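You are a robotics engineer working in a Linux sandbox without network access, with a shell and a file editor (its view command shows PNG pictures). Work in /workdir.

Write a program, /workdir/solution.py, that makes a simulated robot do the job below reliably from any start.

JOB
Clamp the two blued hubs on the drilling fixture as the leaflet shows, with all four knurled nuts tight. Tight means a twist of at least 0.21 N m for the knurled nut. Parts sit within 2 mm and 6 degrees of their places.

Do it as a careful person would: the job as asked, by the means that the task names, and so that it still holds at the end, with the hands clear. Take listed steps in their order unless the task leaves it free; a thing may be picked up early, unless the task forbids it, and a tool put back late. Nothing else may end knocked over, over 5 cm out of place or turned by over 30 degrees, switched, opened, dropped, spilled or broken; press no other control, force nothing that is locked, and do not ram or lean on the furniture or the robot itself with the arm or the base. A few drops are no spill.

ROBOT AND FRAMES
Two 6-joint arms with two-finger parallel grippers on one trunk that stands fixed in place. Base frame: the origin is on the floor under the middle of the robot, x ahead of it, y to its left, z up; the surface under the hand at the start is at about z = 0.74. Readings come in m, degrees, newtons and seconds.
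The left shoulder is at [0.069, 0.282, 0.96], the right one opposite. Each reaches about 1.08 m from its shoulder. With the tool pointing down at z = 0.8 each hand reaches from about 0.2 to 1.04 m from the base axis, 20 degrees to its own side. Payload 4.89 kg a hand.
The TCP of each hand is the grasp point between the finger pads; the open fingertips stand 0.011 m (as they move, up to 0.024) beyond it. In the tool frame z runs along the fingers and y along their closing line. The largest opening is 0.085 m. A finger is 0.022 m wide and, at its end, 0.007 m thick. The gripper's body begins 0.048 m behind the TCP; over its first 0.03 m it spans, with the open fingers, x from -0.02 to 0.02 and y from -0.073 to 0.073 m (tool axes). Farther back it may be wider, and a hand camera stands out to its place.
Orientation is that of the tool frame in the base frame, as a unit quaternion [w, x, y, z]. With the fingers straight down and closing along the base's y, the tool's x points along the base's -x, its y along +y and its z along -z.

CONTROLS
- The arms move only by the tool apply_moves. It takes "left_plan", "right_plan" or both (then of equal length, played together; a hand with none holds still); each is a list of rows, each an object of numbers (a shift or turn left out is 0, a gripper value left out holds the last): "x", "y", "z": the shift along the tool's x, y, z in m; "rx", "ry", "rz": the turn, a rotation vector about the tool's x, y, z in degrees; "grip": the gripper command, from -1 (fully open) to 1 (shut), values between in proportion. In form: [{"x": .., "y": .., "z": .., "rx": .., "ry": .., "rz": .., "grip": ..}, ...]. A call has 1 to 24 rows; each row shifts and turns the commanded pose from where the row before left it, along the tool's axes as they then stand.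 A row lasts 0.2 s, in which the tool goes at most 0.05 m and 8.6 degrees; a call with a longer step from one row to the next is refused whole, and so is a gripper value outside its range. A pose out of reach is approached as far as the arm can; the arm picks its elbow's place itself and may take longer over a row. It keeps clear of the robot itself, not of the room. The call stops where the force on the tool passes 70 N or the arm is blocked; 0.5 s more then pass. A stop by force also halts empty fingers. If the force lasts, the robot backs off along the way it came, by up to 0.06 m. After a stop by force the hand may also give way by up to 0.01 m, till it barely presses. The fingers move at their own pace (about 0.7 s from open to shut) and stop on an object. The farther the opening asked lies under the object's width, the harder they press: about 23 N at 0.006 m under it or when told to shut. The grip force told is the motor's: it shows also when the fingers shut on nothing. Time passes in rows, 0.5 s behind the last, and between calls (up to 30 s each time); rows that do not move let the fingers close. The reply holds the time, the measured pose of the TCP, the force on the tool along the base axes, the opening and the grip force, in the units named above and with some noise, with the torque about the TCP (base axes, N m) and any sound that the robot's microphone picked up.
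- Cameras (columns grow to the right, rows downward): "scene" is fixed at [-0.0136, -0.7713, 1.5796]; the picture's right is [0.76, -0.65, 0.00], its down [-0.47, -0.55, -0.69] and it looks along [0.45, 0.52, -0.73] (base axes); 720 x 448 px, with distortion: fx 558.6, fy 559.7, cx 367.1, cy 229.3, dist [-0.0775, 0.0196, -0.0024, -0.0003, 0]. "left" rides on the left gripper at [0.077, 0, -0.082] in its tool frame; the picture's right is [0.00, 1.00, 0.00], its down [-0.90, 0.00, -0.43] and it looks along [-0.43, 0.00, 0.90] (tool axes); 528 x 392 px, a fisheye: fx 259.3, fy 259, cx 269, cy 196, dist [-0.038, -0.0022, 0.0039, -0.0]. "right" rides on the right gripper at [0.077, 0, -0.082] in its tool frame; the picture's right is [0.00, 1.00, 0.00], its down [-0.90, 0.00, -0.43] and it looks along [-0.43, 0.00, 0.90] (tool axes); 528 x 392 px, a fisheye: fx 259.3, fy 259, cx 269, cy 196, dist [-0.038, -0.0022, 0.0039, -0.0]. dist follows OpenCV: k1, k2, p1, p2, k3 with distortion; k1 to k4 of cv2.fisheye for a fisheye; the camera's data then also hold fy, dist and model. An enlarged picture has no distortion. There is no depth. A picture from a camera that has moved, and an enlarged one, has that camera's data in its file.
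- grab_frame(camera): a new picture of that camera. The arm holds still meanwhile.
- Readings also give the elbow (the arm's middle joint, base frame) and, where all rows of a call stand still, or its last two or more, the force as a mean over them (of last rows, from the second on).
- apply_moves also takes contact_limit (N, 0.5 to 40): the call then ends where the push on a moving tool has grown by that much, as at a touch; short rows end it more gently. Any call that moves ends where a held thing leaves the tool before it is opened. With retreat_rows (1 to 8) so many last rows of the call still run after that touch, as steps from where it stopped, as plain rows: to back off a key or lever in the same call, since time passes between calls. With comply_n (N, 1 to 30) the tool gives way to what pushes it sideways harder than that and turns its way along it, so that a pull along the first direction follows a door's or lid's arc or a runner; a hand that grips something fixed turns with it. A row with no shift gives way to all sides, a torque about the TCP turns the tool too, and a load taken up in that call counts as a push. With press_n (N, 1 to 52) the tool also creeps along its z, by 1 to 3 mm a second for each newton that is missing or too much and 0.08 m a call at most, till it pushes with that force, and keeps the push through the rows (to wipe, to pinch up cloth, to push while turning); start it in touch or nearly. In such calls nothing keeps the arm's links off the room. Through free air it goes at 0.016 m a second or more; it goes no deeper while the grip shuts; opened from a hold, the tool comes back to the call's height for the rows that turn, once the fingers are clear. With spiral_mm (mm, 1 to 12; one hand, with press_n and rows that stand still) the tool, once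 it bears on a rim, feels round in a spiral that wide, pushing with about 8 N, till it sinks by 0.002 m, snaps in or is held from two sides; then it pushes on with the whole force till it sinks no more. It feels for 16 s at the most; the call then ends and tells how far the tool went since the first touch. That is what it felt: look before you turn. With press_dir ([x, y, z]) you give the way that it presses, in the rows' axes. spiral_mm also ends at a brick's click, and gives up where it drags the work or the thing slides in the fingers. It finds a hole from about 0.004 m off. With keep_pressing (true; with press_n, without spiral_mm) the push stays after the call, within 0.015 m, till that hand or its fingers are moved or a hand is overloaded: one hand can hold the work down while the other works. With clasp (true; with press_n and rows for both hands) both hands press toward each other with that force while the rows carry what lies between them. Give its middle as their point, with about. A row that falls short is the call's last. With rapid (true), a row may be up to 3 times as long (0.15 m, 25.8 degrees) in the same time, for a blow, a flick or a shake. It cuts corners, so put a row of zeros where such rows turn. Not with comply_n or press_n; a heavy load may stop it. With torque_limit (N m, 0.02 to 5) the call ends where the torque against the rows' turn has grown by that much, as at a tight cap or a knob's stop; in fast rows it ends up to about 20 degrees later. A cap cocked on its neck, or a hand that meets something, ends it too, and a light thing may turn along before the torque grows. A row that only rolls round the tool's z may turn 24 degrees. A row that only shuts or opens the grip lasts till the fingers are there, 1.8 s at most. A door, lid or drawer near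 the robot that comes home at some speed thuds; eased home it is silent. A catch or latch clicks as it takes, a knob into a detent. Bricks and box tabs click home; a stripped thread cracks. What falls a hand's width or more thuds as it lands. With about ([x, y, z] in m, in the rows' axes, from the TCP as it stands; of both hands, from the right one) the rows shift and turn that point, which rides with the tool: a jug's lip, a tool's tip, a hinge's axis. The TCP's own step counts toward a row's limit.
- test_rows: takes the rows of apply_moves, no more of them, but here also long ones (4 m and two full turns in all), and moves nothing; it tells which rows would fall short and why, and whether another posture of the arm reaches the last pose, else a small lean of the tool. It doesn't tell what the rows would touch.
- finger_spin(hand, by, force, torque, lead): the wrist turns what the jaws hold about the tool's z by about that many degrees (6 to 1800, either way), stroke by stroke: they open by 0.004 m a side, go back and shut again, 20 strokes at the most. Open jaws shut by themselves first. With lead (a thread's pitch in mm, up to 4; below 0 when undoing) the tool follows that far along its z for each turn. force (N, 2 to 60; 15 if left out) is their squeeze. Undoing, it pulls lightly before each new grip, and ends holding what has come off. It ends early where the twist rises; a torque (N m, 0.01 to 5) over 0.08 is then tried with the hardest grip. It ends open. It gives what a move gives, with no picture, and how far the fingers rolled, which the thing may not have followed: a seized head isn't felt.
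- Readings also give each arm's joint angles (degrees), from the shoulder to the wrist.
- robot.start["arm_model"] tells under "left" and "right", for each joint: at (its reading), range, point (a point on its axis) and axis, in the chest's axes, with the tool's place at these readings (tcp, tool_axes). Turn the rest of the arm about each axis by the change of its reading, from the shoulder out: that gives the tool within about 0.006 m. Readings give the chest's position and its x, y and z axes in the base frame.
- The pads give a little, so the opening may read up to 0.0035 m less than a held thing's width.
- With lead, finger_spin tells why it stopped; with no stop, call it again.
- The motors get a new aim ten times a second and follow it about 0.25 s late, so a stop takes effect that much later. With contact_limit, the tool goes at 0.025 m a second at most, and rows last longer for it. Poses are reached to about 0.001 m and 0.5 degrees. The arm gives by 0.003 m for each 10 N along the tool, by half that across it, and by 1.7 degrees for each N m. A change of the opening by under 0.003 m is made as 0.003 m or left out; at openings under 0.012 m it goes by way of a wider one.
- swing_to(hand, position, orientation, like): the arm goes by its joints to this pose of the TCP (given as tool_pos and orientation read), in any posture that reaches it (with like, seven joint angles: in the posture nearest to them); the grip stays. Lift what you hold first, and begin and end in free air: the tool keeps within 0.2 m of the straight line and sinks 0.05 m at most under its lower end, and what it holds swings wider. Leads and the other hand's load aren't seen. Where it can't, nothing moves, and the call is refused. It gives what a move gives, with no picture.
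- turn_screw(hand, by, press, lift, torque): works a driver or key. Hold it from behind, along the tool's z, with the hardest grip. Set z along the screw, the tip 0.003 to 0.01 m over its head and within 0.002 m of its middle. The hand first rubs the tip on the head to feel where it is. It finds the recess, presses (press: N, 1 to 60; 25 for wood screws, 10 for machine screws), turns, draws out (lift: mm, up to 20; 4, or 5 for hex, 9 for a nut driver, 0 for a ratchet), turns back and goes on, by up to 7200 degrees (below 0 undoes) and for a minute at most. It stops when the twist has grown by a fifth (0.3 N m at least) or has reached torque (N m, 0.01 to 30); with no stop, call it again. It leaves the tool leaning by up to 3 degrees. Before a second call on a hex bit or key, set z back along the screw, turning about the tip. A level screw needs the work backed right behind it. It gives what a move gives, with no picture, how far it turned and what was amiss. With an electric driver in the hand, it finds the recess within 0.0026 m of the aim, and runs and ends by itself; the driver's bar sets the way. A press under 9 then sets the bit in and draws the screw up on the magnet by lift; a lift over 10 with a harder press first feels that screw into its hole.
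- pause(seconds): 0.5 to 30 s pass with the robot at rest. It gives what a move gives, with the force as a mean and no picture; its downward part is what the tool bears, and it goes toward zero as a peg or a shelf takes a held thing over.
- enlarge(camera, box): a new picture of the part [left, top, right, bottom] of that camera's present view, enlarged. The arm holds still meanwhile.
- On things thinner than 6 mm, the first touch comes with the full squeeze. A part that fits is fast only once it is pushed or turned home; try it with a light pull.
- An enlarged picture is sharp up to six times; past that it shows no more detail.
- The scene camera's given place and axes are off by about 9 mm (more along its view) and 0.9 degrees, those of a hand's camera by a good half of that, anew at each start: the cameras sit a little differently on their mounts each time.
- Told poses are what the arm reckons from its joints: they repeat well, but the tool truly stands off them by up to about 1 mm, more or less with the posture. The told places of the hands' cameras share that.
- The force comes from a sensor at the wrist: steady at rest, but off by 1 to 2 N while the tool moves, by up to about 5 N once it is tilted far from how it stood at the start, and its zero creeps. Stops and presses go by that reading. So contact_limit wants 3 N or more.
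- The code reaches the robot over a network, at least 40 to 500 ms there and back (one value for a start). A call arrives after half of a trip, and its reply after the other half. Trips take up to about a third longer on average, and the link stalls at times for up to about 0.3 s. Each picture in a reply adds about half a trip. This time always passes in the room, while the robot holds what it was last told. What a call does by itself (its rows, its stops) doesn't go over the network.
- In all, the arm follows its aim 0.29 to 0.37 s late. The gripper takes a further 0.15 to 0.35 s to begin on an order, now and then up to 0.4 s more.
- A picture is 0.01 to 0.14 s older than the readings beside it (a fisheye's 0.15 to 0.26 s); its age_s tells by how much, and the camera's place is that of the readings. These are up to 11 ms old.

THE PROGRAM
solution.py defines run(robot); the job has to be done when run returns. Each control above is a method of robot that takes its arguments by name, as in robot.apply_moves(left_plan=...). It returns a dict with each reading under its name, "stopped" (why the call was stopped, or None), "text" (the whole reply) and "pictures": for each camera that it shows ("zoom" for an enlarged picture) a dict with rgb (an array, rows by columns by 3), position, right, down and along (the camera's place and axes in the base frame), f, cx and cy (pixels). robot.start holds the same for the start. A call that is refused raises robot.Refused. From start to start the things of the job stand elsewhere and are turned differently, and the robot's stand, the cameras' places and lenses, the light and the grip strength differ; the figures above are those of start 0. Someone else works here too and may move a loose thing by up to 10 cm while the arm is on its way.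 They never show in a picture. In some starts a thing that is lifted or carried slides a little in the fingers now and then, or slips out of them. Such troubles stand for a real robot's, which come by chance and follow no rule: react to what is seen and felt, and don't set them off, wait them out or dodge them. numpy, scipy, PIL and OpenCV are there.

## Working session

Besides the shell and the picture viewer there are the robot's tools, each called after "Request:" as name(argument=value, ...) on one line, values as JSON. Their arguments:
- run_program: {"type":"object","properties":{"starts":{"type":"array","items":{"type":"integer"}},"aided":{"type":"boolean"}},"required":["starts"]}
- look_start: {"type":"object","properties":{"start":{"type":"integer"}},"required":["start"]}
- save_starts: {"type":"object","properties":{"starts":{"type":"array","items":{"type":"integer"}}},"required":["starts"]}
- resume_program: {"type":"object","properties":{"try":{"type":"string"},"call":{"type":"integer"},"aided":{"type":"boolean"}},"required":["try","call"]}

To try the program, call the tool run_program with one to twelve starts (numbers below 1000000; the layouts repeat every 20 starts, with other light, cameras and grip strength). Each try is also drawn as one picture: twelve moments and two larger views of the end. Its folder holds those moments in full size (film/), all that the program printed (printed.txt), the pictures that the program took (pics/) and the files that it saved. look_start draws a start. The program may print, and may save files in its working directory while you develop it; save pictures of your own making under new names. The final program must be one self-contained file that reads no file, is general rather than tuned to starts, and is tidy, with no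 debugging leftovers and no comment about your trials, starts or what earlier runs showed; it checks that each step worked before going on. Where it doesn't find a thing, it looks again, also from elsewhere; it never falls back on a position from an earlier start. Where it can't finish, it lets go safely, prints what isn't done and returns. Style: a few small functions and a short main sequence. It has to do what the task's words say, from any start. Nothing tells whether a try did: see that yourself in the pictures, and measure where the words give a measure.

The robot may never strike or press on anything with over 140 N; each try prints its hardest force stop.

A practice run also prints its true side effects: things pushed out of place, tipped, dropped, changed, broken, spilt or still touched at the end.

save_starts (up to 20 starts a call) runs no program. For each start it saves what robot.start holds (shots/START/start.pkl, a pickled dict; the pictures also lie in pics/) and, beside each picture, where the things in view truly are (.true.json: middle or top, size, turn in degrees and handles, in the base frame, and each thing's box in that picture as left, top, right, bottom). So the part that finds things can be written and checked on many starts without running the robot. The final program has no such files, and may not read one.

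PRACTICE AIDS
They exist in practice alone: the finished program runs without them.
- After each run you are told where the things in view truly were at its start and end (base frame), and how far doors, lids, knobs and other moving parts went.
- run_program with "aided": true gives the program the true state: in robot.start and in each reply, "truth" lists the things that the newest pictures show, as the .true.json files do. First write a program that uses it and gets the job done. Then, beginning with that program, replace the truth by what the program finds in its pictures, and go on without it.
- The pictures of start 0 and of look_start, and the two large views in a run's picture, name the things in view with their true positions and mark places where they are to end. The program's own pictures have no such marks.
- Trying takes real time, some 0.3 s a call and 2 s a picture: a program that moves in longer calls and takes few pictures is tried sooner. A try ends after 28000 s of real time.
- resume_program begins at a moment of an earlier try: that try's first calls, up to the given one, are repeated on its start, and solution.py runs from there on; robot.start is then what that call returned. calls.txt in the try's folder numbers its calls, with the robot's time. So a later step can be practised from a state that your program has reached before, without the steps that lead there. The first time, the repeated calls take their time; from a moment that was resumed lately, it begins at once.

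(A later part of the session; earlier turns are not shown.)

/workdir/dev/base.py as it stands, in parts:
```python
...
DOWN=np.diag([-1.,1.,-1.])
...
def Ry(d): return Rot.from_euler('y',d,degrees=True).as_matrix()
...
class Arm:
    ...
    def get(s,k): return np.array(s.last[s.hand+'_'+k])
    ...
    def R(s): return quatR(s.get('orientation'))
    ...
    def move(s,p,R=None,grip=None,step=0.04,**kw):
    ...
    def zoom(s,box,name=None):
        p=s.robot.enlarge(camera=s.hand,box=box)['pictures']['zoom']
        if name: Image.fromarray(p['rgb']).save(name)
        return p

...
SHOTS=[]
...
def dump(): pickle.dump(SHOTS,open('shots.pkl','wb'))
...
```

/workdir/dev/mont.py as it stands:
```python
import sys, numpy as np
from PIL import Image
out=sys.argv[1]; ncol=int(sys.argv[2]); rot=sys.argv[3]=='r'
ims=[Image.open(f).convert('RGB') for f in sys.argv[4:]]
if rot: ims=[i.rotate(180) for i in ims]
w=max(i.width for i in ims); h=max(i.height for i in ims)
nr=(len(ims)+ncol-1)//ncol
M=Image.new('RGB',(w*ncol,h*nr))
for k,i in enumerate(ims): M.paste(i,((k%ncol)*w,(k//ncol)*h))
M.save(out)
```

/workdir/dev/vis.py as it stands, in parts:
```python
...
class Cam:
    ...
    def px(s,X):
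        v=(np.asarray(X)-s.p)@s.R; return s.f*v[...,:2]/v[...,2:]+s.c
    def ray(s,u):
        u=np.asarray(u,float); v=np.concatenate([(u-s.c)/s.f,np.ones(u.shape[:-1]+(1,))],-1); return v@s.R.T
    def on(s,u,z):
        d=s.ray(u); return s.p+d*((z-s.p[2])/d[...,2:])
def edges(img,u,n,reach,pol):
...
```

View /tmp/m.png

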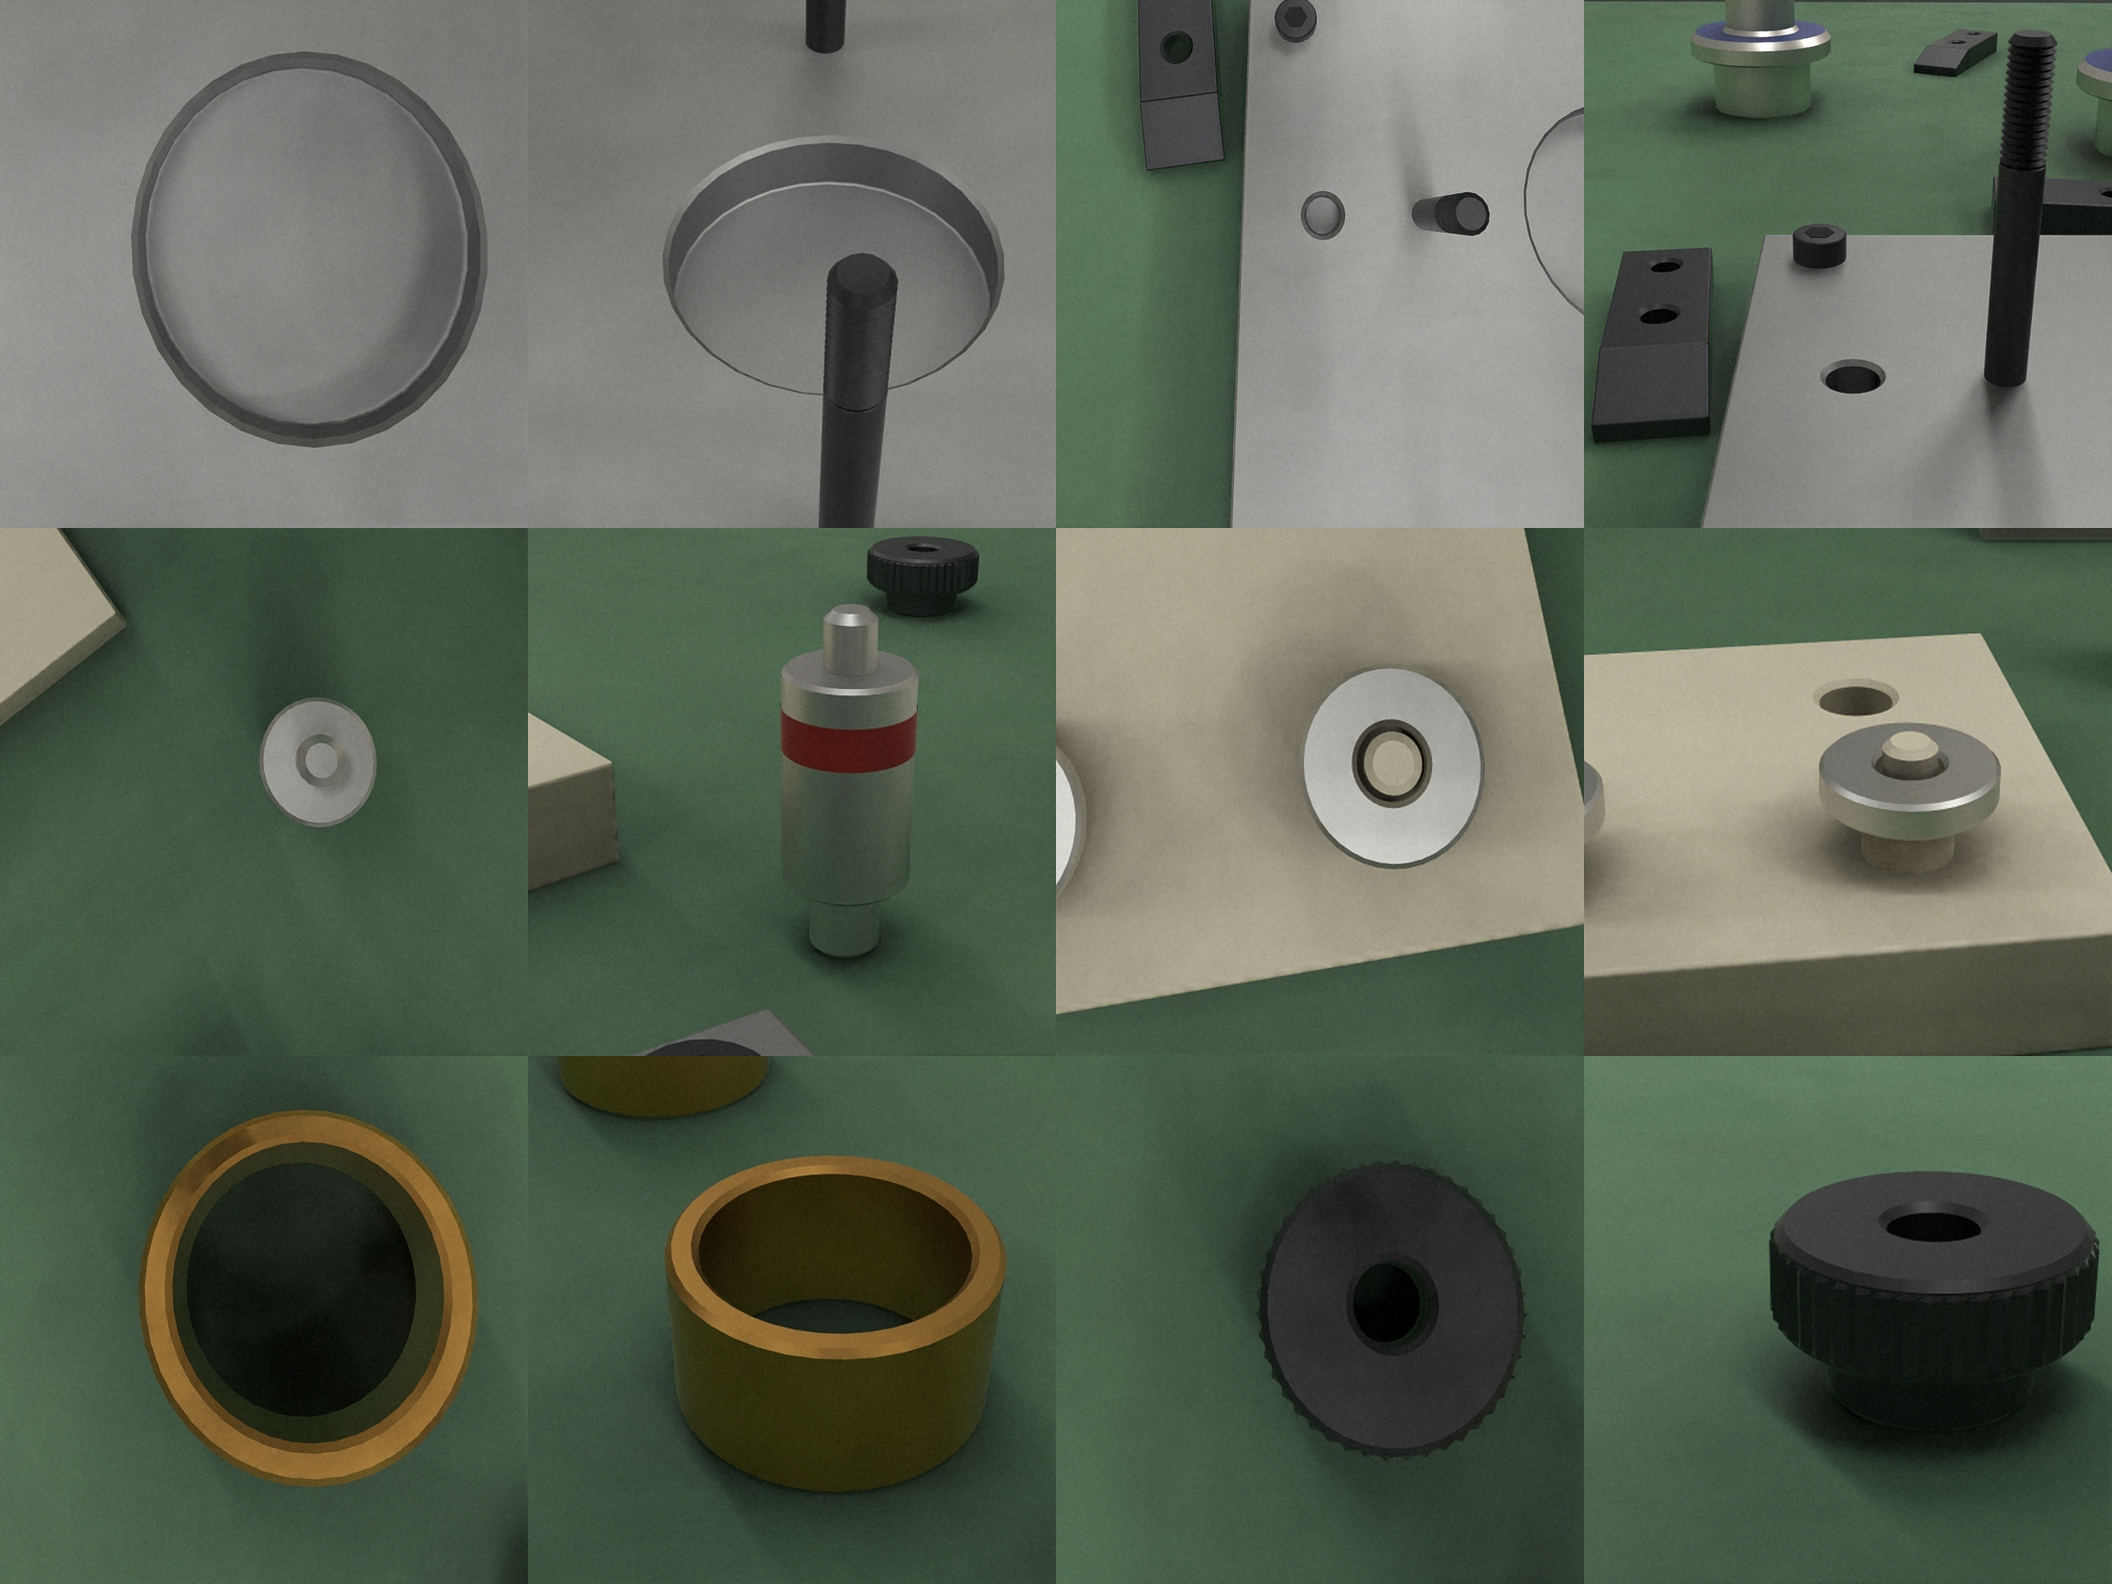

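```bash
cd /workdir; cat > /tmp/meas.py <<'EOF'
import sys; sys.path.insert(0,'/workdir/dev')
from vis import *
x0=np.load('/tmp/x0.npy'); cal=x0[6:]
S=pickle.load(open('runs/006_start0/shots.pkl','rb'))
S5=[s for s in pickle.load(open('runs/005_start0/shots.pkl','rb'))]
def circ(c,x,y,z,r,pol,ch=None,reach=(25,10,4,2)):
    t=np.linspace(0,2*np.pi,72,endpoint=False); D=np.c_[np.cos(t),np.sin(t),0*t]
    q=np.array([x,y,r]); img=c.g if ch is None else c.img[...,ch]
    for re in reach:
        P=np.r_[q[:2],z]+q[2]*D; u=c.px(P); n=c.px(P+D*1e-4)-u; n/=np.linalg.norm(n,axis=1)[:,None]
        e,w=edges(img,u,n,re,pol); E=c.on(e,z)[w>0.5]
        q=least_squares(lambda q:(np.linalg.norm(E[:,:2]-q[:2],axis=1)-q[2])*1e3,q,loss='cauchy',f_scale=0.1,x_scale=1e-3).x
    return q
def radial(c,q,z,rmax):
    r=np.arange(0,rmax,0.00005); t=np.linspace(0,2*np.pi,180,endpoint=False)
    P=np.stack([q[0]+r[:,None]*np.cos(t),q[1]+r[:,None]*np.sin(t),z+0*r[:,None]*t],-1); u=c.px(P)
    pr=np.stack([map_coordinates(c.img[...,k],[u[...,1],u[...,0]],order=1).mean(1) for k in range(3)],1)
    g=np.linalg.norm(np.gradient(pr,axis=0),axis=1); s=np.gradient(pr.mean(1))
    return [(round(r[i]*1e3,2),round(float(g[i]*np.sign(s[i])),1)) for i in range(2,len(r)-2) if g[i]==g[i-2:i+3].max() and g[i]>0.6]
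def side(c,xy,z0,z1,w,k=8):
    d=np.r_[xy,0]-c.p; d[2]=0; d/=np.linalg.norm(d); s=np.array([d[1],-d[0],0])
    uu,zz=np.meshgrid(np.arange(-w,w,1e-3/k),np.arange(z1,z0,-1e-3/k))
    P=np.r_[xy,0]+uu[...,None]*s+zz[...,None]*np.array([0,0,1]); u=c.px(P).astype(np.float32)
    im=cv2.remap((255*(c.rgb/255.)**0.6).astype(np.uint8),u[...,0],u[...,1],cv2.INTER_LINEAR)
    for zmm in range(int(z0*1000)+1,int(z1*1000)+1):
        y=int(round((z1*1000-zmm)*k))
        if zmm%5==0: cv2.line(im,(0,y),(im.shape[1],y),(255,255,0),1); cv2.putText(im,str(zmm),(2,y-2),0,0.4,(255,255,0))
    for m in range(-40,41,5):
        xx=int(round((m+w*1000)*k)); cv2.line(im,(xx,0),(xx,im.shape[0]),(0,255,255) if m else (255,0,0),1)
    return im
C=[Cam(s,cal) for s in S]
out=[]
q=circ(C[0],0.445,-0.084,0.765,0.0305,1);print('pocket',q,radial(C[0],q,0.765,0.035)); pk=q
q=circ(C[2],0.5335,-0.215,0.765,0.0062,1,reach=(8,4,2)); X=C[2].on([528-267,528-215],0.765); q=circ(C[2],X[0],X[1],0.765,0.0062,1,reach=(5,3,2));print('hole',q,radial(C[2],q,0.765,0.01))
q=circ(C[4],0.59,0.025,0.782,0.0085,-1);print('post',q,radial(C[4],q,0.782,0.012)); out.append(side(C[5],q[:2],0.735,0.795,0.015))
q=circ(C[6],0.501,0.08,0.771,0.011,-1,ch=2);print('washer',q,radial(C[6],q,0.771,0.014)); out.append(side(C[7],q[:2],0.75,0.78,0.018))
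q=circ(C[8],0.317,0.082,0.772,0.028,-1,ch=0);print('ring',q,radial(C[8],q,0.772,0.032))
q=circ(C[10],0.334,0.294,0.756,0.015,1,ch=1);print('nut',q,radial(C[10],q,0.756,0.018)); out.append(side(C[11],q[:2],0.735,0.765,0.02))
h=Cam(S5[10],cal); q=circ(h,0.406,-0.437,0.812,0.014,-1);print('hub',q,radial(h,q,0.812,0.018));print(radial(h,q,0.776,0.036))
out.append(side(C[12],np.array([0.575,-0.505]),0.735,0.818,0.038))
def tri(l):
    A=0;b=0
    for c,u in l:
        d=c.ray(u); d/=np.linalg.norm(d); M=np.eye(3)-np.outer(d,d); A=A+M; b=b+M@c.p
    return np.linalg.solve(A,b)
st=tri([(C[2],[527-(1471-1056),527-214]),(C[3],[527-(2033-1584),527-35])]); print('stud top',st)
out.append(side(C[3],st[:2],0.758,0.84,0.012))
H=max(o.shape[0] for o in out)
Image.fromarray(np.hstack([np.pad(o,((0,H-o.shape[0]),(0,6),(0,0))) for o in out])).save('/tmp/m.png')
print('pocket floor', tri([(C[1],[527-(829-528),527-183])]+[(C[1],[527-(829-528),527-183])]) if 0 else [ (z,np.linalg.norm(C[1].on([527-(829-528),527-183],z)[:2]-pk[:2])) for z in (0.753,0.755,0.757)])
s=Cam(S5[14],cal); R=lambda u,z: s.on(u,z)
print('strap',[np.round(R(np.array(u)-[528,528],z),4) for u,z in [((596,779),.752),((608,891),.752),((834,779),.752),((832,890),.752),((915,779),.745),((908,888),.745),((646,836),.752),((766,836),.752)]])
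for u,r in (((646,836),.005),((766,836),.0055)):
    X=R(np.array(u)-528,.752); q=circ(s,X[0],X[1],.752,r,1,reach=(4,2)); print(q,radial(s,q,.752,.008))
s2=Cam(S5[15],cal); print('nose',tri([(s,[915-528,779-528]),(s2,[1472-1056,755-528])]))
EOF
python3 /tmp/meas.py
```

```text
pocket [ 0.44530278 -0.08474451  0.03024383] [(np.float64(26.95), -4.1), (np.float64(27.7), -2.4), (np.float64(29.1), 2.3), (np.float64(30.25), 11.3)]
hole [ 0.53222371 -0.2146108   0.00626691] [(np.float64(3.6), -0.6), (np.float64(4.6), -5.0), (np.float64(5.25), 2.5), (np.float64(6.25), 10.3)]
post [0.59022043 0.0250503  0.00867497] [(np.float64(2.4), -7.0), (np.float64(3.7), 5.8), (np.float64(4.55), 0.8), (np.float64(5.05), 0.6), (np.float64(8.7), -9.0), (np.float64(9.2), -3.2)]
washer [0.50150129 0.07982744 0.010934  ] [(np.float64(2.5), -5.0), (np.float64(3.6), -24.5), (np.float64(4.35), 10.0), (np.float64(5.0), 29.6), (np.float64(10.95), -25.0), (np.float64(11.5), 7.2), (np.float64(12.35), 0.6)]
ring [0.3169986  0.0826982  0.02785788] [(np.float64(18.4), 1.2), (np.float64(20.65), 0.7), (np.float64(23.1), 9.5), (np.float64(24.5), 4.8), (np.float64(27.85), -8.4), (np.float64(28.85), -3.6)]
nut [0.33384885 0.29384347 0.01482963] [(np.float64(3.25), 1.4), (np.float64(3.85), 0.8), (np.float64(4.35), 4.2), (np.float64(5.2), 4.1), (np.float64(14.0), -3.9), (np.float64(14.8), 4.3)]
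hub [ 0.40681972 -0.43632877  0.01505438] [(np.float64(2.5), -0.6), (np.float64(4.35), -0.8), (np.float64(5.8), -0.7), (np.float64(9.95), -9.5), (np.float64(11.0), 17.9), (np.float64(15.05), -23.3), (np.float64(16.0), -7.2)]
[(np.float64(5.5), -0.6), (np.float64(5.65), -0.6), (np.float64(7.05), -0.9), (np.float64(10.0), 0.9), (np.float64(10.55), -0.8), (np.float64(11.05), -0.9), (np.float64(11.8), 3.6), (np.float64(12.6), 1.1), (np.float64(13.65), -0.8), (np.float64(13.85), -0.9), (np.float64(15.1), 2.4), (np.float64(16.75), -4.2), (np.float64(18.0), -3.4), (np.float64(18.15), -3.4), (np.float64(18.7), -2.1), (np.float64(19.05), -2.1), (np.float64(20.1), -4.5), (np.float64(30.65), 3.4), (np.float64(32.65), -1.9)]
stud top [ 0.50306867 -0.2143406   0.82995375]
pocket floor [(0.753, np.float64(0.02955133642949341)), (0.755, np.float64(0.02764069256439544)), (0.757, np.float64(0.0257302841693551))]
strap [array([ 0.4427, -0.6345,  0.752 ]), array([ 0.4648, -0.645 ,  0.752 ]), array([ 0.4669, -0.5844,  0.752 ]), array([ 0.4887, -0.5947,  0.752 ]), array([ 0.4751, -0.5663,  0.745 ]), array([ 0.4972, -0.5769,  0.745 ]), array([ 0.4582, -0.6301,  0.752 ]), array([ 0.4707, -0.6041,  0.752 ])]
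[ 0.45830922 -0.63026219  0.00495932] [(np.float64(4.0), 1.6), (np.float64(4.95), 7.1)]
[ 0.47078971 -0.60403236  0.00545303] [(np.float64(4.1), 1.5), (np.float64(5.45), 6.3)]
nose [ 0.47508909 -0.56644452  0.74569536]
```

View /tmp/m.png

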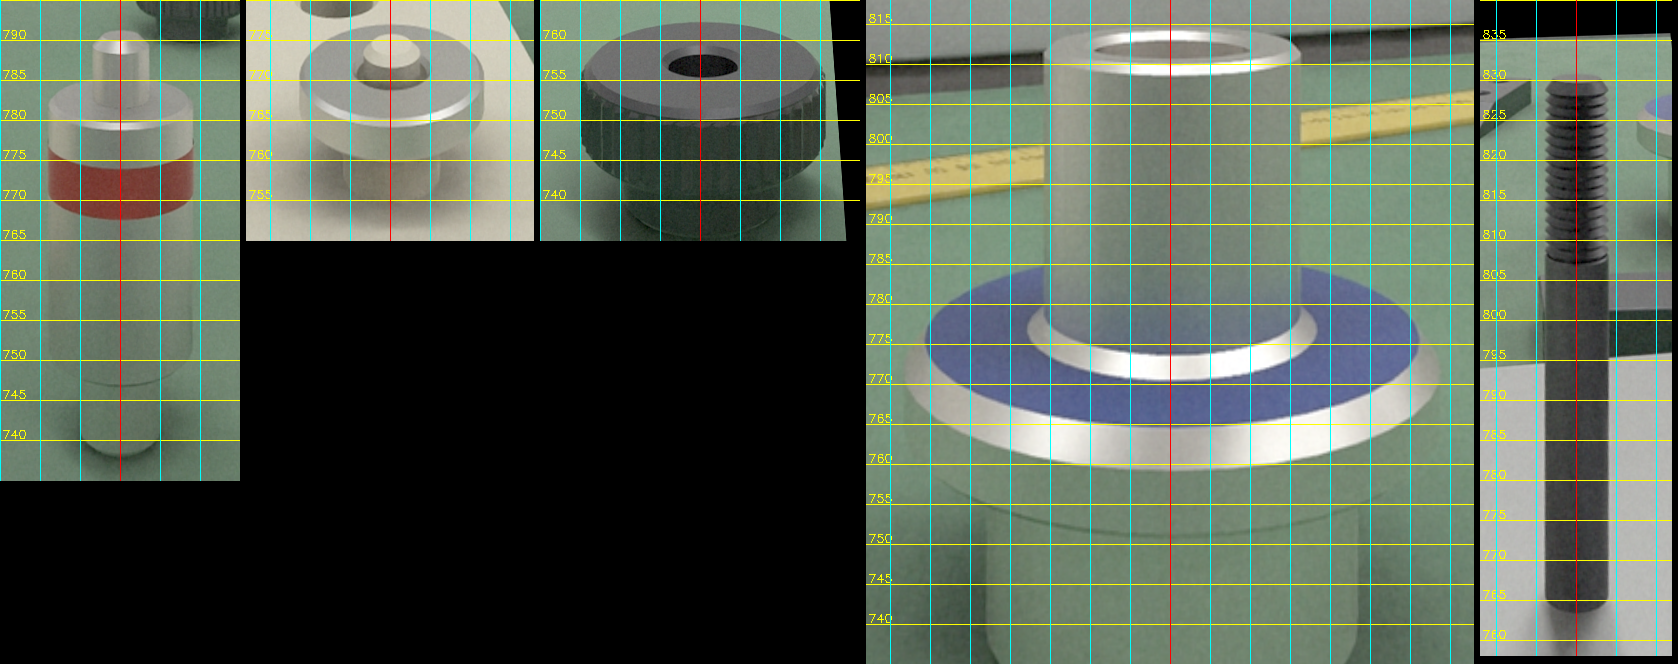

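```bash
cd /workdir; cat > /tmp/t.py <<'EOF'
def run(robot):
    arms={h:Arm(robot,h) for h in ('left','right')}
    for h,s in (('left',1),('right',-1)):
        a=arms[h]
        a.move(np.array([a.p[0],a.p[1],1.13]),DOWN)
        a.move(np.array([0.52,0.3*s,1.13]),Ry(12)@DOWN)
    for h,a in arms.items():
        a.last=robot.pause(seconds=0.5)
        p=dict(robot.grab_frame(camera=h)['pictures'][h]); p['hand']=h; p['tag']='fish'; SHOTS.append(p)
        p=dict(a.zoom([84,0,444,290])); p['hand']=h; p['tag']='wide'; SHOTS.append(p)
    dump()
EOF
cat dev/base.py /tmp/t.py > solution.py
```

```text
(no output)
```

Request:
run_program(starts=[8,11,4,12])

```text
start 8: the program ran to its end; ended at 8 s after 10 calls; force stops 0; side effects: none; picture: runs/007_start8/film.png
truly, at the start (base frame, m): nest ring middle [0.676, 0.07, 0.756], turned 75.0 degrees; blued hub middle [0.831, -0.27, 0.776], turned -172.0 degrees; nest ring middle [0.686, 0.174, 0.756], turned -32.0 degrees; blued hub middle [0.637, -0.49, 0.776], turned -164.0 degrees; heel post middle [0.823, 0.416, 0.765], turned 78.0 degrees; strap clamp middle [0.924, -0.355, 0.746], turned 116.0 degrees; thick washer middle [0.803, 0.275, 0.768], turned -80.0 degrees; heel post middle [0.766, 0.342, 0.765], turned -162.0 degrees; strap clamp middle [0.818, -0.435, 0.746], turned 176.0 degrees; thick washer middle [0.812, 0.226, 0.768], turned -80.0 degrees; heel post middle [0.987, 0.124, 0.765], turned -8.0 degrees; strap clamp middle [0.796, -0.52, 0.746], turned 99.0 degrees; thick washer middle [0.821, 0.177, 0.768], turned -80.0 degrees; heel post middle [0.699, 0.345, 0.765], turned -135.0 degrees; strap clamp middle [0.648, -0.384, 0.746], turned -149.0 degrees; thick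 washer middle [0.829, 0.127, 0.768], turned -80.0 degrees
truly, at the end (base frame, m): nest ring middle [0.676, 0.07, 0.756], turned 75.0 degrees; blued hub middle [0.831, -0.27, 0.776], turned -172.0 degrees; nest ring middle [0.686, 0.174, 0.756], turned -32.0 degrees; blued hub middle [0.637, -0.49, 0.776], turned -164.0 degrees; heel post middle [0.823, 0.416, 0.765], turned 78.0 degrees; strap clamp middle [0.924, -0.355, 0.746], turned 116.0 degrees; thick washer middle [0.803, 0.275, 0.768], turned -80.0 degrees; heel post middle [0.766, 0.342, 0.765], turned -162.0 degrees; strap clamp middle [0.818, -0.435, 0.746], turned 176.0 degrees; thick washer middle [0.812, 0.226, 0.768], turned -80.0 degrees; heel post middle [0.987, 0.124, 0.765], turned -8.0 degrees; strap clamp middle [0.796, -0.52, 0.746], turned 99.0 degrees; thick washer middle [0.821, 0.177, 0.768], turned -80.0 degrees; heel post middle [0.699, 0.345, 0.765], turned -135.0 degrees; strap clamp middle [0.648, -0.384, 0.746], turned -149.0 degrees; thick washer middle [0.829, 0.127, 0.768], turned -80.0 degrees

start 11: the program ran to its end; ended at 8 s after 10 calls; force stops 0; side effects: none; picture: runs/007_start11/film.png
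truly, at the start (base frame, m): nest ring middle [0.575, 0.447, 0.756], turned -29.0 degrees; blued hub middle [0.837, -0.327, 0.776], turned 4.0 degrees; nest ring middle [0.88, 0.329, 0.756], turned -71.0 degrees; blued hub middle [0.663, -0.234, 0.776], turned -8.0 degrees; heel post middle [0.8, 0.447, 0.765], turned 29.0 degrees; strap clamp middle [0.525, -0.175, 0.746], turned 120.0 degrees; thick washer middle [0.742, 0.375, 0.768], turned -90.0 degrees; heel post middle [0.677, 0.198, 0.765], turned 99.0 degrees; strap clamp middle [0.641, -0.41, 0.746], turned 43.0 degrees; thick washer middle [0.742, 0.325, 0.768], turned -90.0 degrees; heel post middle [0.705, 0.145, 0.765], turned -162.0 degrees; strap clamp middle [0.568, -0.269, 0.746], turned 62.0 degrees; thick washer middle [0.742, 0.275, 0.768], turned -90.0 degrees; heel post middle [0.572, 0.005, 0.765], turned 19.0 degrees; strap clamp middle [0.804, -0.176, 0.746], turned -175.0 degrees; thick washer middle [0.742, 0.225, 0.768], turned -90.0 degrees
truly, at the end (base frame, m): nest ring middle [0.575, 0.447, 0.756], turned -29.0 degrees; blued hub middle [0.837, -0.327, 0.776], turned 4.0 degrees; nest ring middle [0.88, 0.329, 0.756], turned -71.0 degrees; blued hub middle [0.663, -0.234, 0.776], turned -8.0 degrees; heel post middle [0.8, 0.447, 0.765], turned 29.0 degrees; strap clamp middle [0.525, -0.175, 0.746], turned 120.0 degrees; thick washer middle [0.742, 0.375, 0.768], turned -90.0 degrees; heel post middle [0.677, 0.198, 0.765], turned 99.0 degrees; strap clamp middle [0.641, -0.41, 0.746], turned 43.0 degrees; thick washer middle [0.742, 0.325, 0.768], turned -90.0 degrees; heel post middle [0.705, 0.145, 0.765], turned -162.0 degrees; strap clamp middle [0.568, -0.269,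 0.746], turned 62.0 degrees; thick washer middle [0.742, 0.275, 0.768], turned -90.0 degrees; heel post middle [0.572, 0.005, 0.765], turned 19.0 degrees; strap clamp middle [0.804, -0.176, 0.746], turned -175.0 degrees; thick washer middle [0.742, 0.225, 0.768], turned -90.0 degrees

start 4: the program ran to its end; ended at 12 s after 10 calls; force stops 0; side effects: none; picture: runs/007_start4/film.png
truly, at the start (base frame, m): nest ring middle [0.301, 0.29, 0.756], turned -58.0 degrees; blued hub middle [0.329, -0.088, 0.776], turned 152.0 degrees; nest ring middle [0.467, 0.362, 0.756], turned -133.0 degrees; blued hub middle [0.453, -0.316, 0.776], turned 178.0 degrees; heel post middle [0.466, 0.272, 0.765], turned 11.0 degrees; strap clamp middle [0.593, -0.368, 0.746], turned -140.0 degrees; thick washer middle [0.542, 0.275, 0.768], turned -90.0 degrees; heel post middle [0.337, 0.012, 0.749], turned -77.0 degrees; strap clamp middle [0.565, -0.478, 0.746], turned 134.0 degrees; thick washer middle [0.542, 0.225, 0.768], turned -90.0 degrees; heel post middle [0.333, 0.101, 0.765], turned -42.0 degrees; strap clamp middle [0.648, -0.04, 0.746], turned -13.0 degrees; thick washer middle [0.542, 0.175, 0.768], turned -90.0 degrees; heel post middle [0.67, 0.203, 0.765], turned 164.0 degrees; strap clamp middle [0.341, -0.515, 0.746], turned -172.0 degrees; thick washer middle [0.542, 0.125, 0.768], turned -90.0 degrees
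truly, at the end (base frame, m): nest ring middle [0.301, 0.29, 0.756], turned -58.0 degrees; blued hub middle [0.329, -0.088, 0.776], turned 152.0 degrees; nest ring middle [0.467, 0.362, 0.756], turned -133.0 degrees; blued hub middle [0.453, -0.316, 0.776], turned 178.0 degrees; heel post middle [0.466, 0.272, 0.765], turned 11.0 degrees; strap clamp middle [0.593, -0.368, 0.746], turned -140.0 degrees; thick washer middle [0.542, 0.275, 0.768], turned -90.0 degrees; heel post middle [0.337, 0.012, 0.749], turned -77.0 degrees; strap clamp middle [0.565, -0.478, 0.746], turned 134.0 degrees; thick washer middle [0.542, 0.225, 0.768], turned -90.0 degrees; heel post middle [0.333, 0.101, 0.765], turned -42.0 degrees; strap clamp middle [0.648, -0.04, 0.746], turned -13.0 degrees; thick washer middle [0.542, 0.175, 0.768], turned -90.0 degrees; heel post middle [0.67, 0.203, 0.765], turned 164.0 degrees; strap clamp middle [0.341, -0.515, 0.746], turned -172.0 degrees; thick washer middle [0.542, 0.125, 0.768], turned -90.0 degrees

start 12: the program ran to its end; ended at 8 s after 10 calls; force stops 0; side effects: none; picture: runs/007_start12/film.png
truly, at the start (base frame, m): nest ring middle [0.316, -0.019, 0.756], turned 108.0 degrees; blued hub middle [0.451, -0.11, 0.776], turned 94.0 degrees; nest ring middle [0.464, 0.532, 0.756], turned 82.0 degrees; blued hub middle [0.74, -0.252, 0.776], turned 109.0 degrees; heel post middle [0.415, 0.28, 0.765], turned 49.0 degrees; strap clamp middle [0.566, -0.155, 0.746], turned -64.0 degrees; thick washer middle [0.55, 0.392, 0.768], turned -92.0 degrees; heel post middle [0.422, 0.237, 0.765], turned 142.0 degrees; strap clamp middle [0.454, -0.205, 0.746], turned 164.0 degrees; thick washer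 middle [0.548, 0.343, 0.768], turned -92.0 degrees; heel post middle [0.386, 0.502, 0.765], turned 69.0 degrees; strap clamp middle [0.63, -0.34, 0.746], turned -159.0 degrees; thick washer middle [0.546, 0.293, 0.768], turned -92.0 degrees; heel post middle [0.364, 0.359, 0.765], turned 18.0 degrees; strap clamp middle [0.348, -0.209, 0.746], turned -112.0 degrees; thick washer middle [0.544, 0.243, 0.768], turned -92.0 degrees
truly, at the end (base frame, m): nest ring middle [0.316, -0.019, 0.756], turned 108.0 degrees; blued hub middle [0.451, -0.11, 0.776], turned 94.0 degrees; nest ring middle [0.464, 0.532, 0.756], turned 82.0 degrees; blued hub middle [0.74, -0.252, 0.776], turned 109.0 degrees; heel post middle [0.415, 0.28, 0.765], turned 49.0 degrees; strap clamp middle [0.566, -0.155, 0.746], turned -64.0 degrees; thick washer middle [0.55, 0.392, 0.768], turned -92.0 degrees; heel post middle [0.422, 0.237, 0.765], turned 142.0 degrees; strap clamp middle [0.454, -0.205, 0.746], turned 164.0 degrees; thick washer middle [0.548, 0.343, 0.768], turned -92.0 degrees; heel post middle [0.386, 0.502, 0.765], turned 69.0 degrees; strap clamp middle [0.63, -0.34, 0.746], turned -159.0 degrees; thick washer middle [0.546, 0.293, 0.768], turned -92.0 degrees; heel post middle [0.364, 0.359, 0.765], turned 18.0 degrees; strap clamp middle [0.348, -0.209, 0.746], turned -112.0 degrees; thick washer middle [0.544, 0.243, 0.768], turned -92.0 degrees
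```

```bash
cd /workdir; ls runs; python3 dev/mont.py /tmp/m.png 4 r $(ls runs/00[7-9]*/pics/*.png runs/01*/pics/*.png | grep -v 000_ | head -12)
```

```text
002_start0
003_start0
004_start0
005_start0
006_start0
007_start11
007_start12
007_start4
007_start8ls: cannot access 'runs/01*/pics/*.png': No such file or directory
```

View /tmp/m.png

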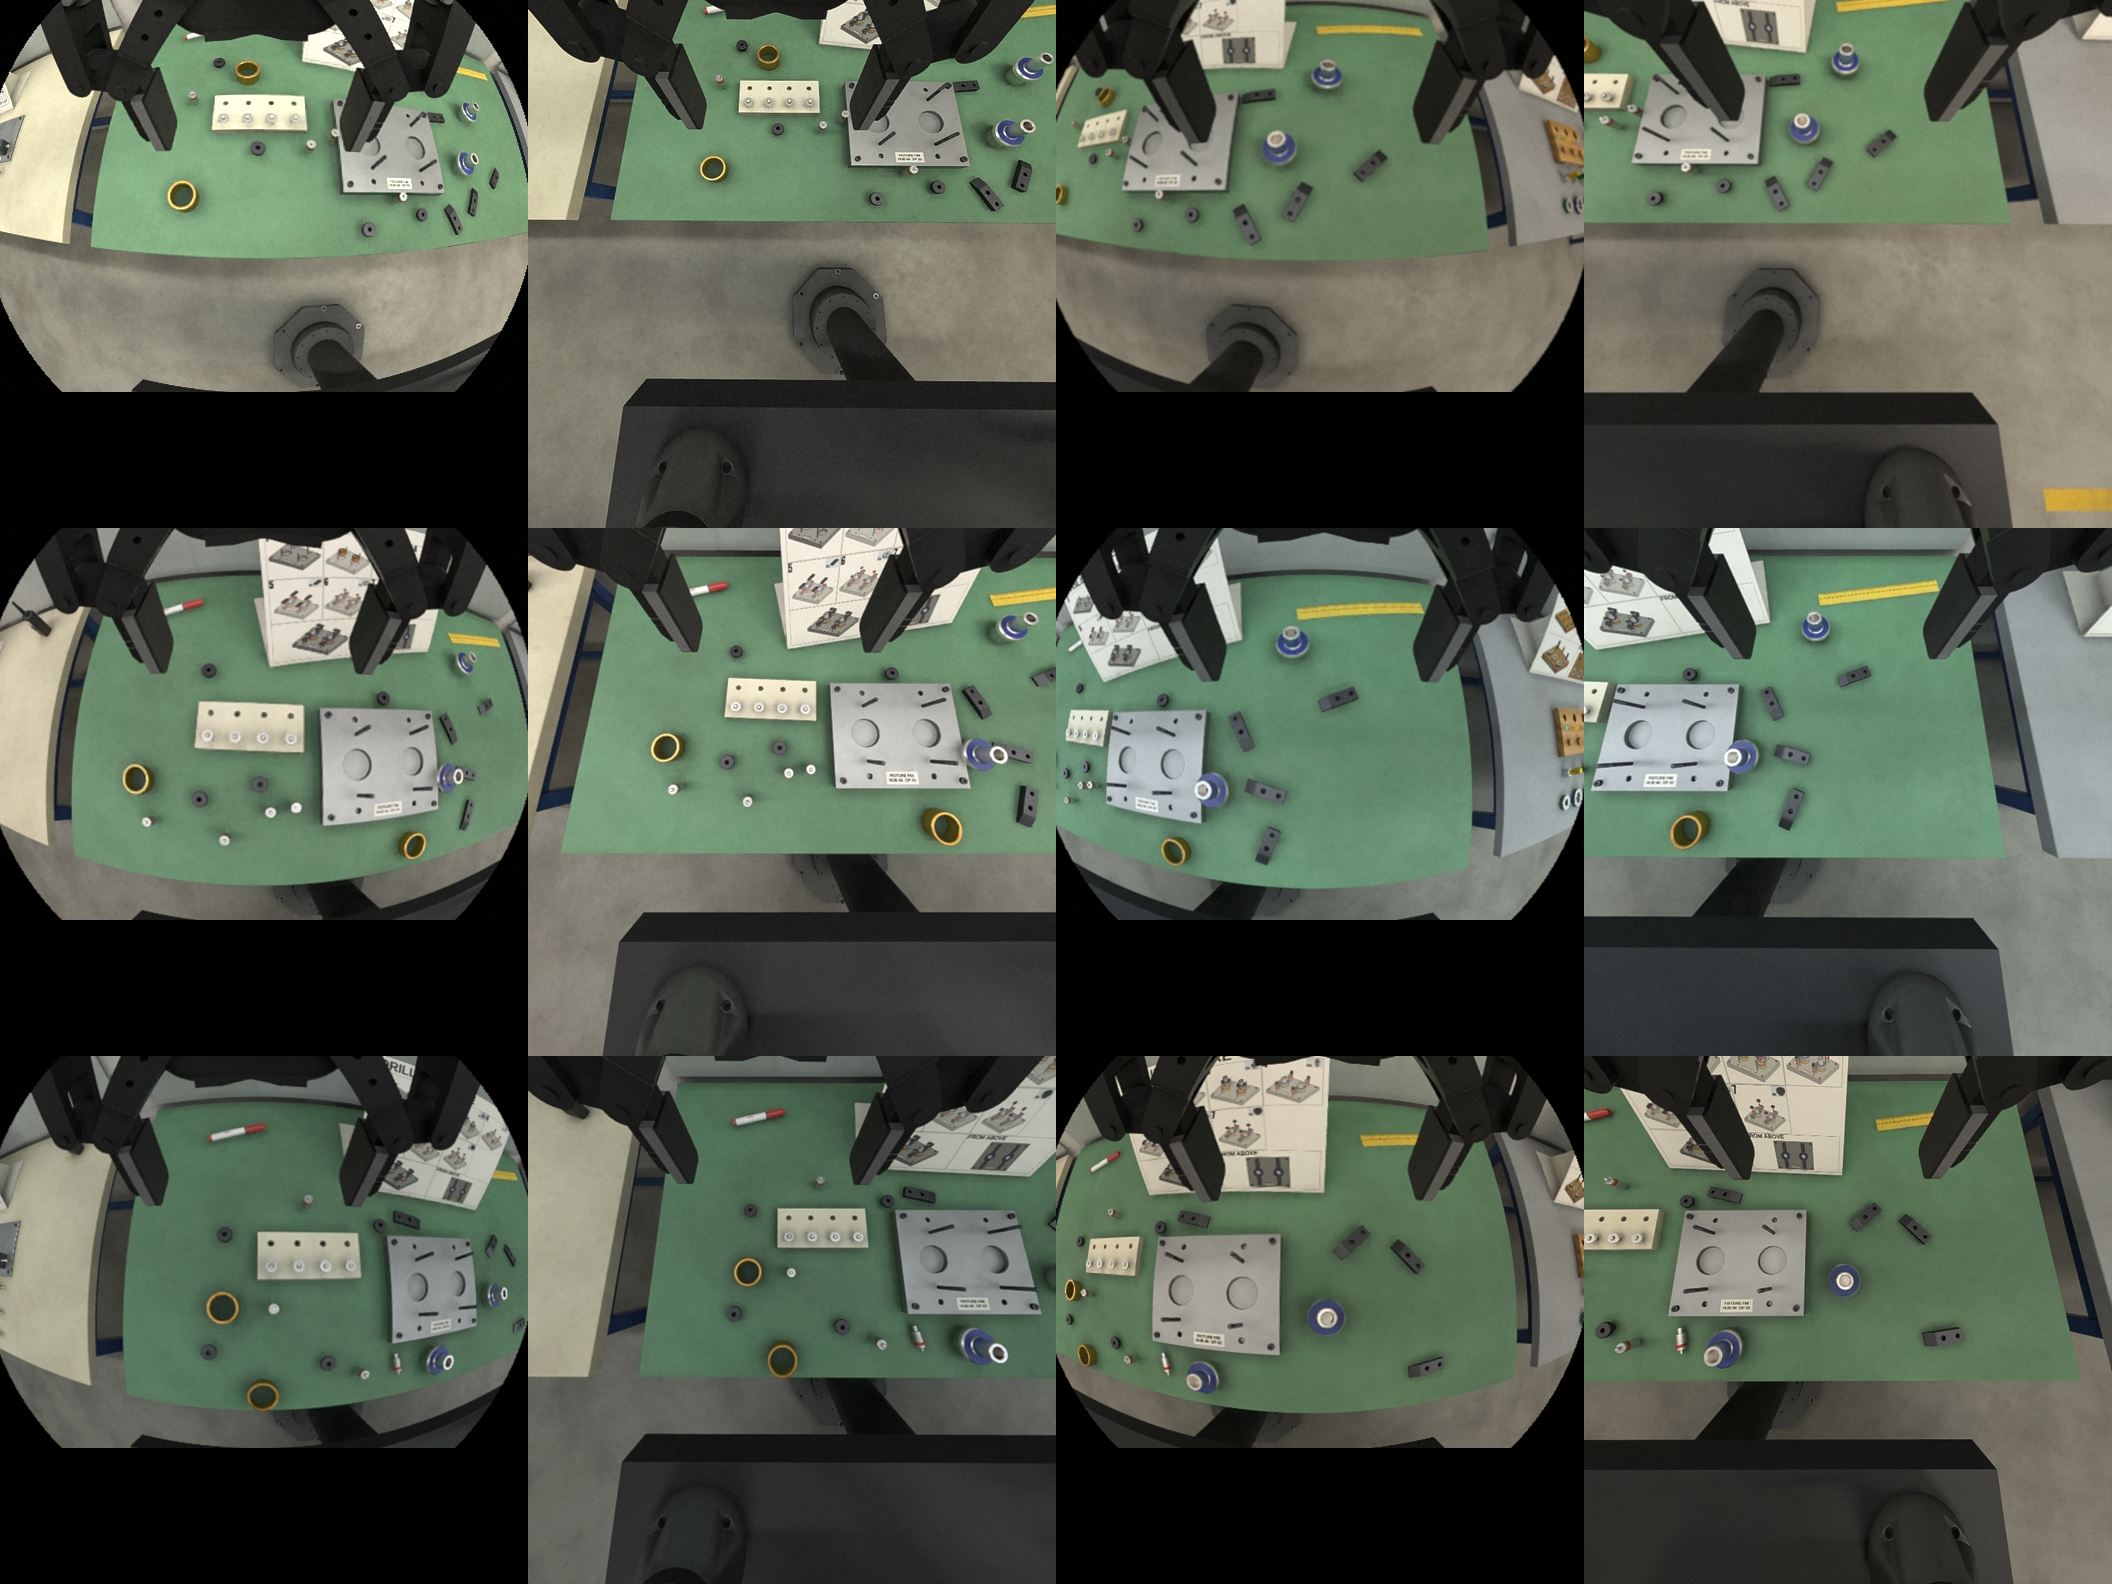

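```bash
cd /workdir; cat > /tmp/pl.py <<'EOF'
import sys; sys.path.insert(0,'/workdir/dev')
from vis import *
import json
def proj(p,X):
    v=(X-p['position'])@np.array([p['right'],p['down'],p['along']]).T
    r=np.hypot(v[...,0],v[...,1])+1e-9
    if p.get('model')=='fisheye':
        th=np.arctan2(r,v[...,2]); k=p['dist']; d=th*(1+k[0]*th**2+k[1]*th**4+k[2]*th**6+k[3]*th**8)/r
    else:
        q=(r/v[...,2])**2; k=p['dist']; d=(1+k[0]*q+k[1]*q*q)/v[...,2]
    return np.stack([v[...,0]*d*p['f']+p['cx'],v[...,1]*d*p['fy']+p['cy']],-1).astype(np.float32)
xs=np.arange(1.05,0.2,-0.002); ys=np.arange(0.6,-0.65,-0.002)
X=np.stack([*np.meshgrid(xs,ys,indexing='ij'),np.full((len(xs),len(ys)),0.765)],-1)
ims=[]
for s in range(20):
    d=pickle.load(open(f'shots/{s}/start.pkl','rb'))
    best=None
    for cam in ('scene',):
        p=d['pictures'][cam]; u=proj(p,X); im=cv2.remap(p['rgb'],u[...,0],u[...,1],cv2.INTER_LINEAR)
    L=np.log(im.astype(np.float32)+4); gr=L[...,1]-L[...,0]
    green=(gr>0.2).astype(np.float32); grey=((abs(gr)<0.12)&(im.mean(2)>60)).astype(np.float32)
    a=cv2.boxFilter(grey,-1,(135,110)); b=cv2.boxFilter(green,-1,(155,130),normalize=False)-cv2.boxFilter(green,-1,(135,110),normalize=False); b/=155*130-135*110
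    sc=a+b; sc[:,:200]=0; sc[:,440:]=0; i,j=np.unravel_index(sc.argmax(),sc.shape)
    # scene bias from rings' truth is ignored
    P=np.array([xs[i],ys[j]]); 
    far=[[round(float(np.hypot(P[0]+dx-0.06,P[1]+dy-b)),3) for dx in (0.058,0.087)] for dy in (0.065,-0.065) for b in (0.42,-0.42)]
    print(s,P.round(3),round(float(sc.max()),2),'Lside L,R / Rside L,R',far)
    cv2.rectangle(im,(j-67,i-55),(j+67,i+55),(255,0,0)); ims.append(cv2.resize(im,None,fx=.64,fy=.64,interpolation=cv2.INTER_AREA))
Image.fromarray(np.vstack([np.hstack(ims[i:i+4]) for i in range(0,20,4)])).save('/tmp/m.png')
EOF
python3 /tmp/pl.py; python3 -c "import torch" ; pip list 2>/dev/null | head -30
```

```text
0 [ 0.446 -0.17 ] 1.57 Lside L,R / Rside L,R [[0.688, 0.707], [0.544, 0.568], [0.791, 0.808], [0.481, 0.508]]
1 [ 0.532 -0.152] 1.55 Lside L,R / Rside L,R [[0.733, 0.755], [0.626, 0.651], [0.829, 0.847], [0.568, 0.595]]
2 [ 0.536 -0.14 ] 1.66 Lside L,R / Rside L,R [[0.728, 0.75], [0.636, 0.66], [0.822, 0.841], [0.576, 0.603]]
3 [ 0.434 -0.088] 1.65 Lside L,R / Rside L,R [[0.619, 0.639], [0.587, 0.608], [0.718, 0.735], [0.508, 0.533]]
4 [ 0.48  -0.106] 1.9 Lside L,R / Rside L,R [[0.664, 0.685], [0.61, 0.633], [0.76, 0.779], [0.539, 0.565]]
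5 [ 0.478 -0.044] 1.81 Lside L,R / Rside L,R [[0.621, 0.644], [0.649, 0.67], [0.712, 0.731], [0.569, 0.593]]
6 [ 0.644 -0.04 ] 1.62 Lside L,R / Rside L,R [[0.754, 0.779], [0.781, 0.805], [0.829, 0.852], [0.715, 0.741]]
7 [ 0.43  -0.032] 1.59 Lside L,R / Rside L,R [[0.577, 0.599], [0.623, 0.643], [0.671, 0.69], [0.536, 0.56]]
8 [ 0.8 -0.1] 1.64 Lside L,R / Rside L,R [[0.919, 0.944], [0.886, 0.912], [0.989, 1.013], [0.838, 0.865]]
9 [0.952 0.18 ] 1.37 Lside L,R / Rside L,R [[0.966, 0.995], [1.16, 1.183], [0.998, 1.025], [1.09, 1.116]]
10 [ 0.432 -0.018] 1.66 Lside L,R / Rside L,R [[0.569, 0.591], [0.635, 0.655], [0.662, 0.681], [0.546, 0.569]]
11 [0.696 0.022] 1.44 Lside L,R / Rside L,R [[0.77, 0.796], [0.859, 0.883], [0.834, 0.859], [0.79, 0.815]]
12 [0.48  0.036] 1.87 Lside L,R / Rside L,R [[0.575, 0.599], [0.707, 0.727], [0.656, 0.677], [0.618, 0.64]]
13 [ 0.938 -0.21 ] 1.55 Lside L,R / Rside L,R [[1.093, 1.118], [0.976, 1.003], [1.166, 1.189], [0.947, 0.976]]
14 [ 0.53  -0.136] 1.55 Lside L,R / Rside L,R [[0.721, 0.743], [0.633, 0.657], [0.815, 0.834], [0.572, 0.599]]
15 [ 0.932 -0.17 ] 1.51 Lside L,R / Rside L,R [[1.068, 1.093], [0.982, 1.009], [1.138, 1.161], [0.948, 0.977]]
16 [ 0.498 -0.036] 1.36 Lside L,R / Rside L,R [[0.632, 0.655], [0.669, 0.691], [0.719, 0.74], [0.59, 0.614]]
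17 [ 0.82 -0.17] 1.41 Lside L,R / Rside L,R [[0.972, 0.997], [0.877, 0.904], [1.048, 1.071], [0.839, 0.867]]
18 [ 0.726 -0.232] 1.36 Lside L,R / Rside L,R [[0.932, 0.955], [0.767, 0.794], [1.019, 1.04], [0.734, 0.763]]
19 [0.496 0.054] 1.79 Lside L,R / Rside L,R [[0.578, 0.603], [0.731, 0.751], [0.656, 0.678], [0.641, 0.664]]Traceback (most recent call last):
  File "<string>", line 1, in <module>
    import torch
ModuleNotFoundError: No module named 'torch'
```

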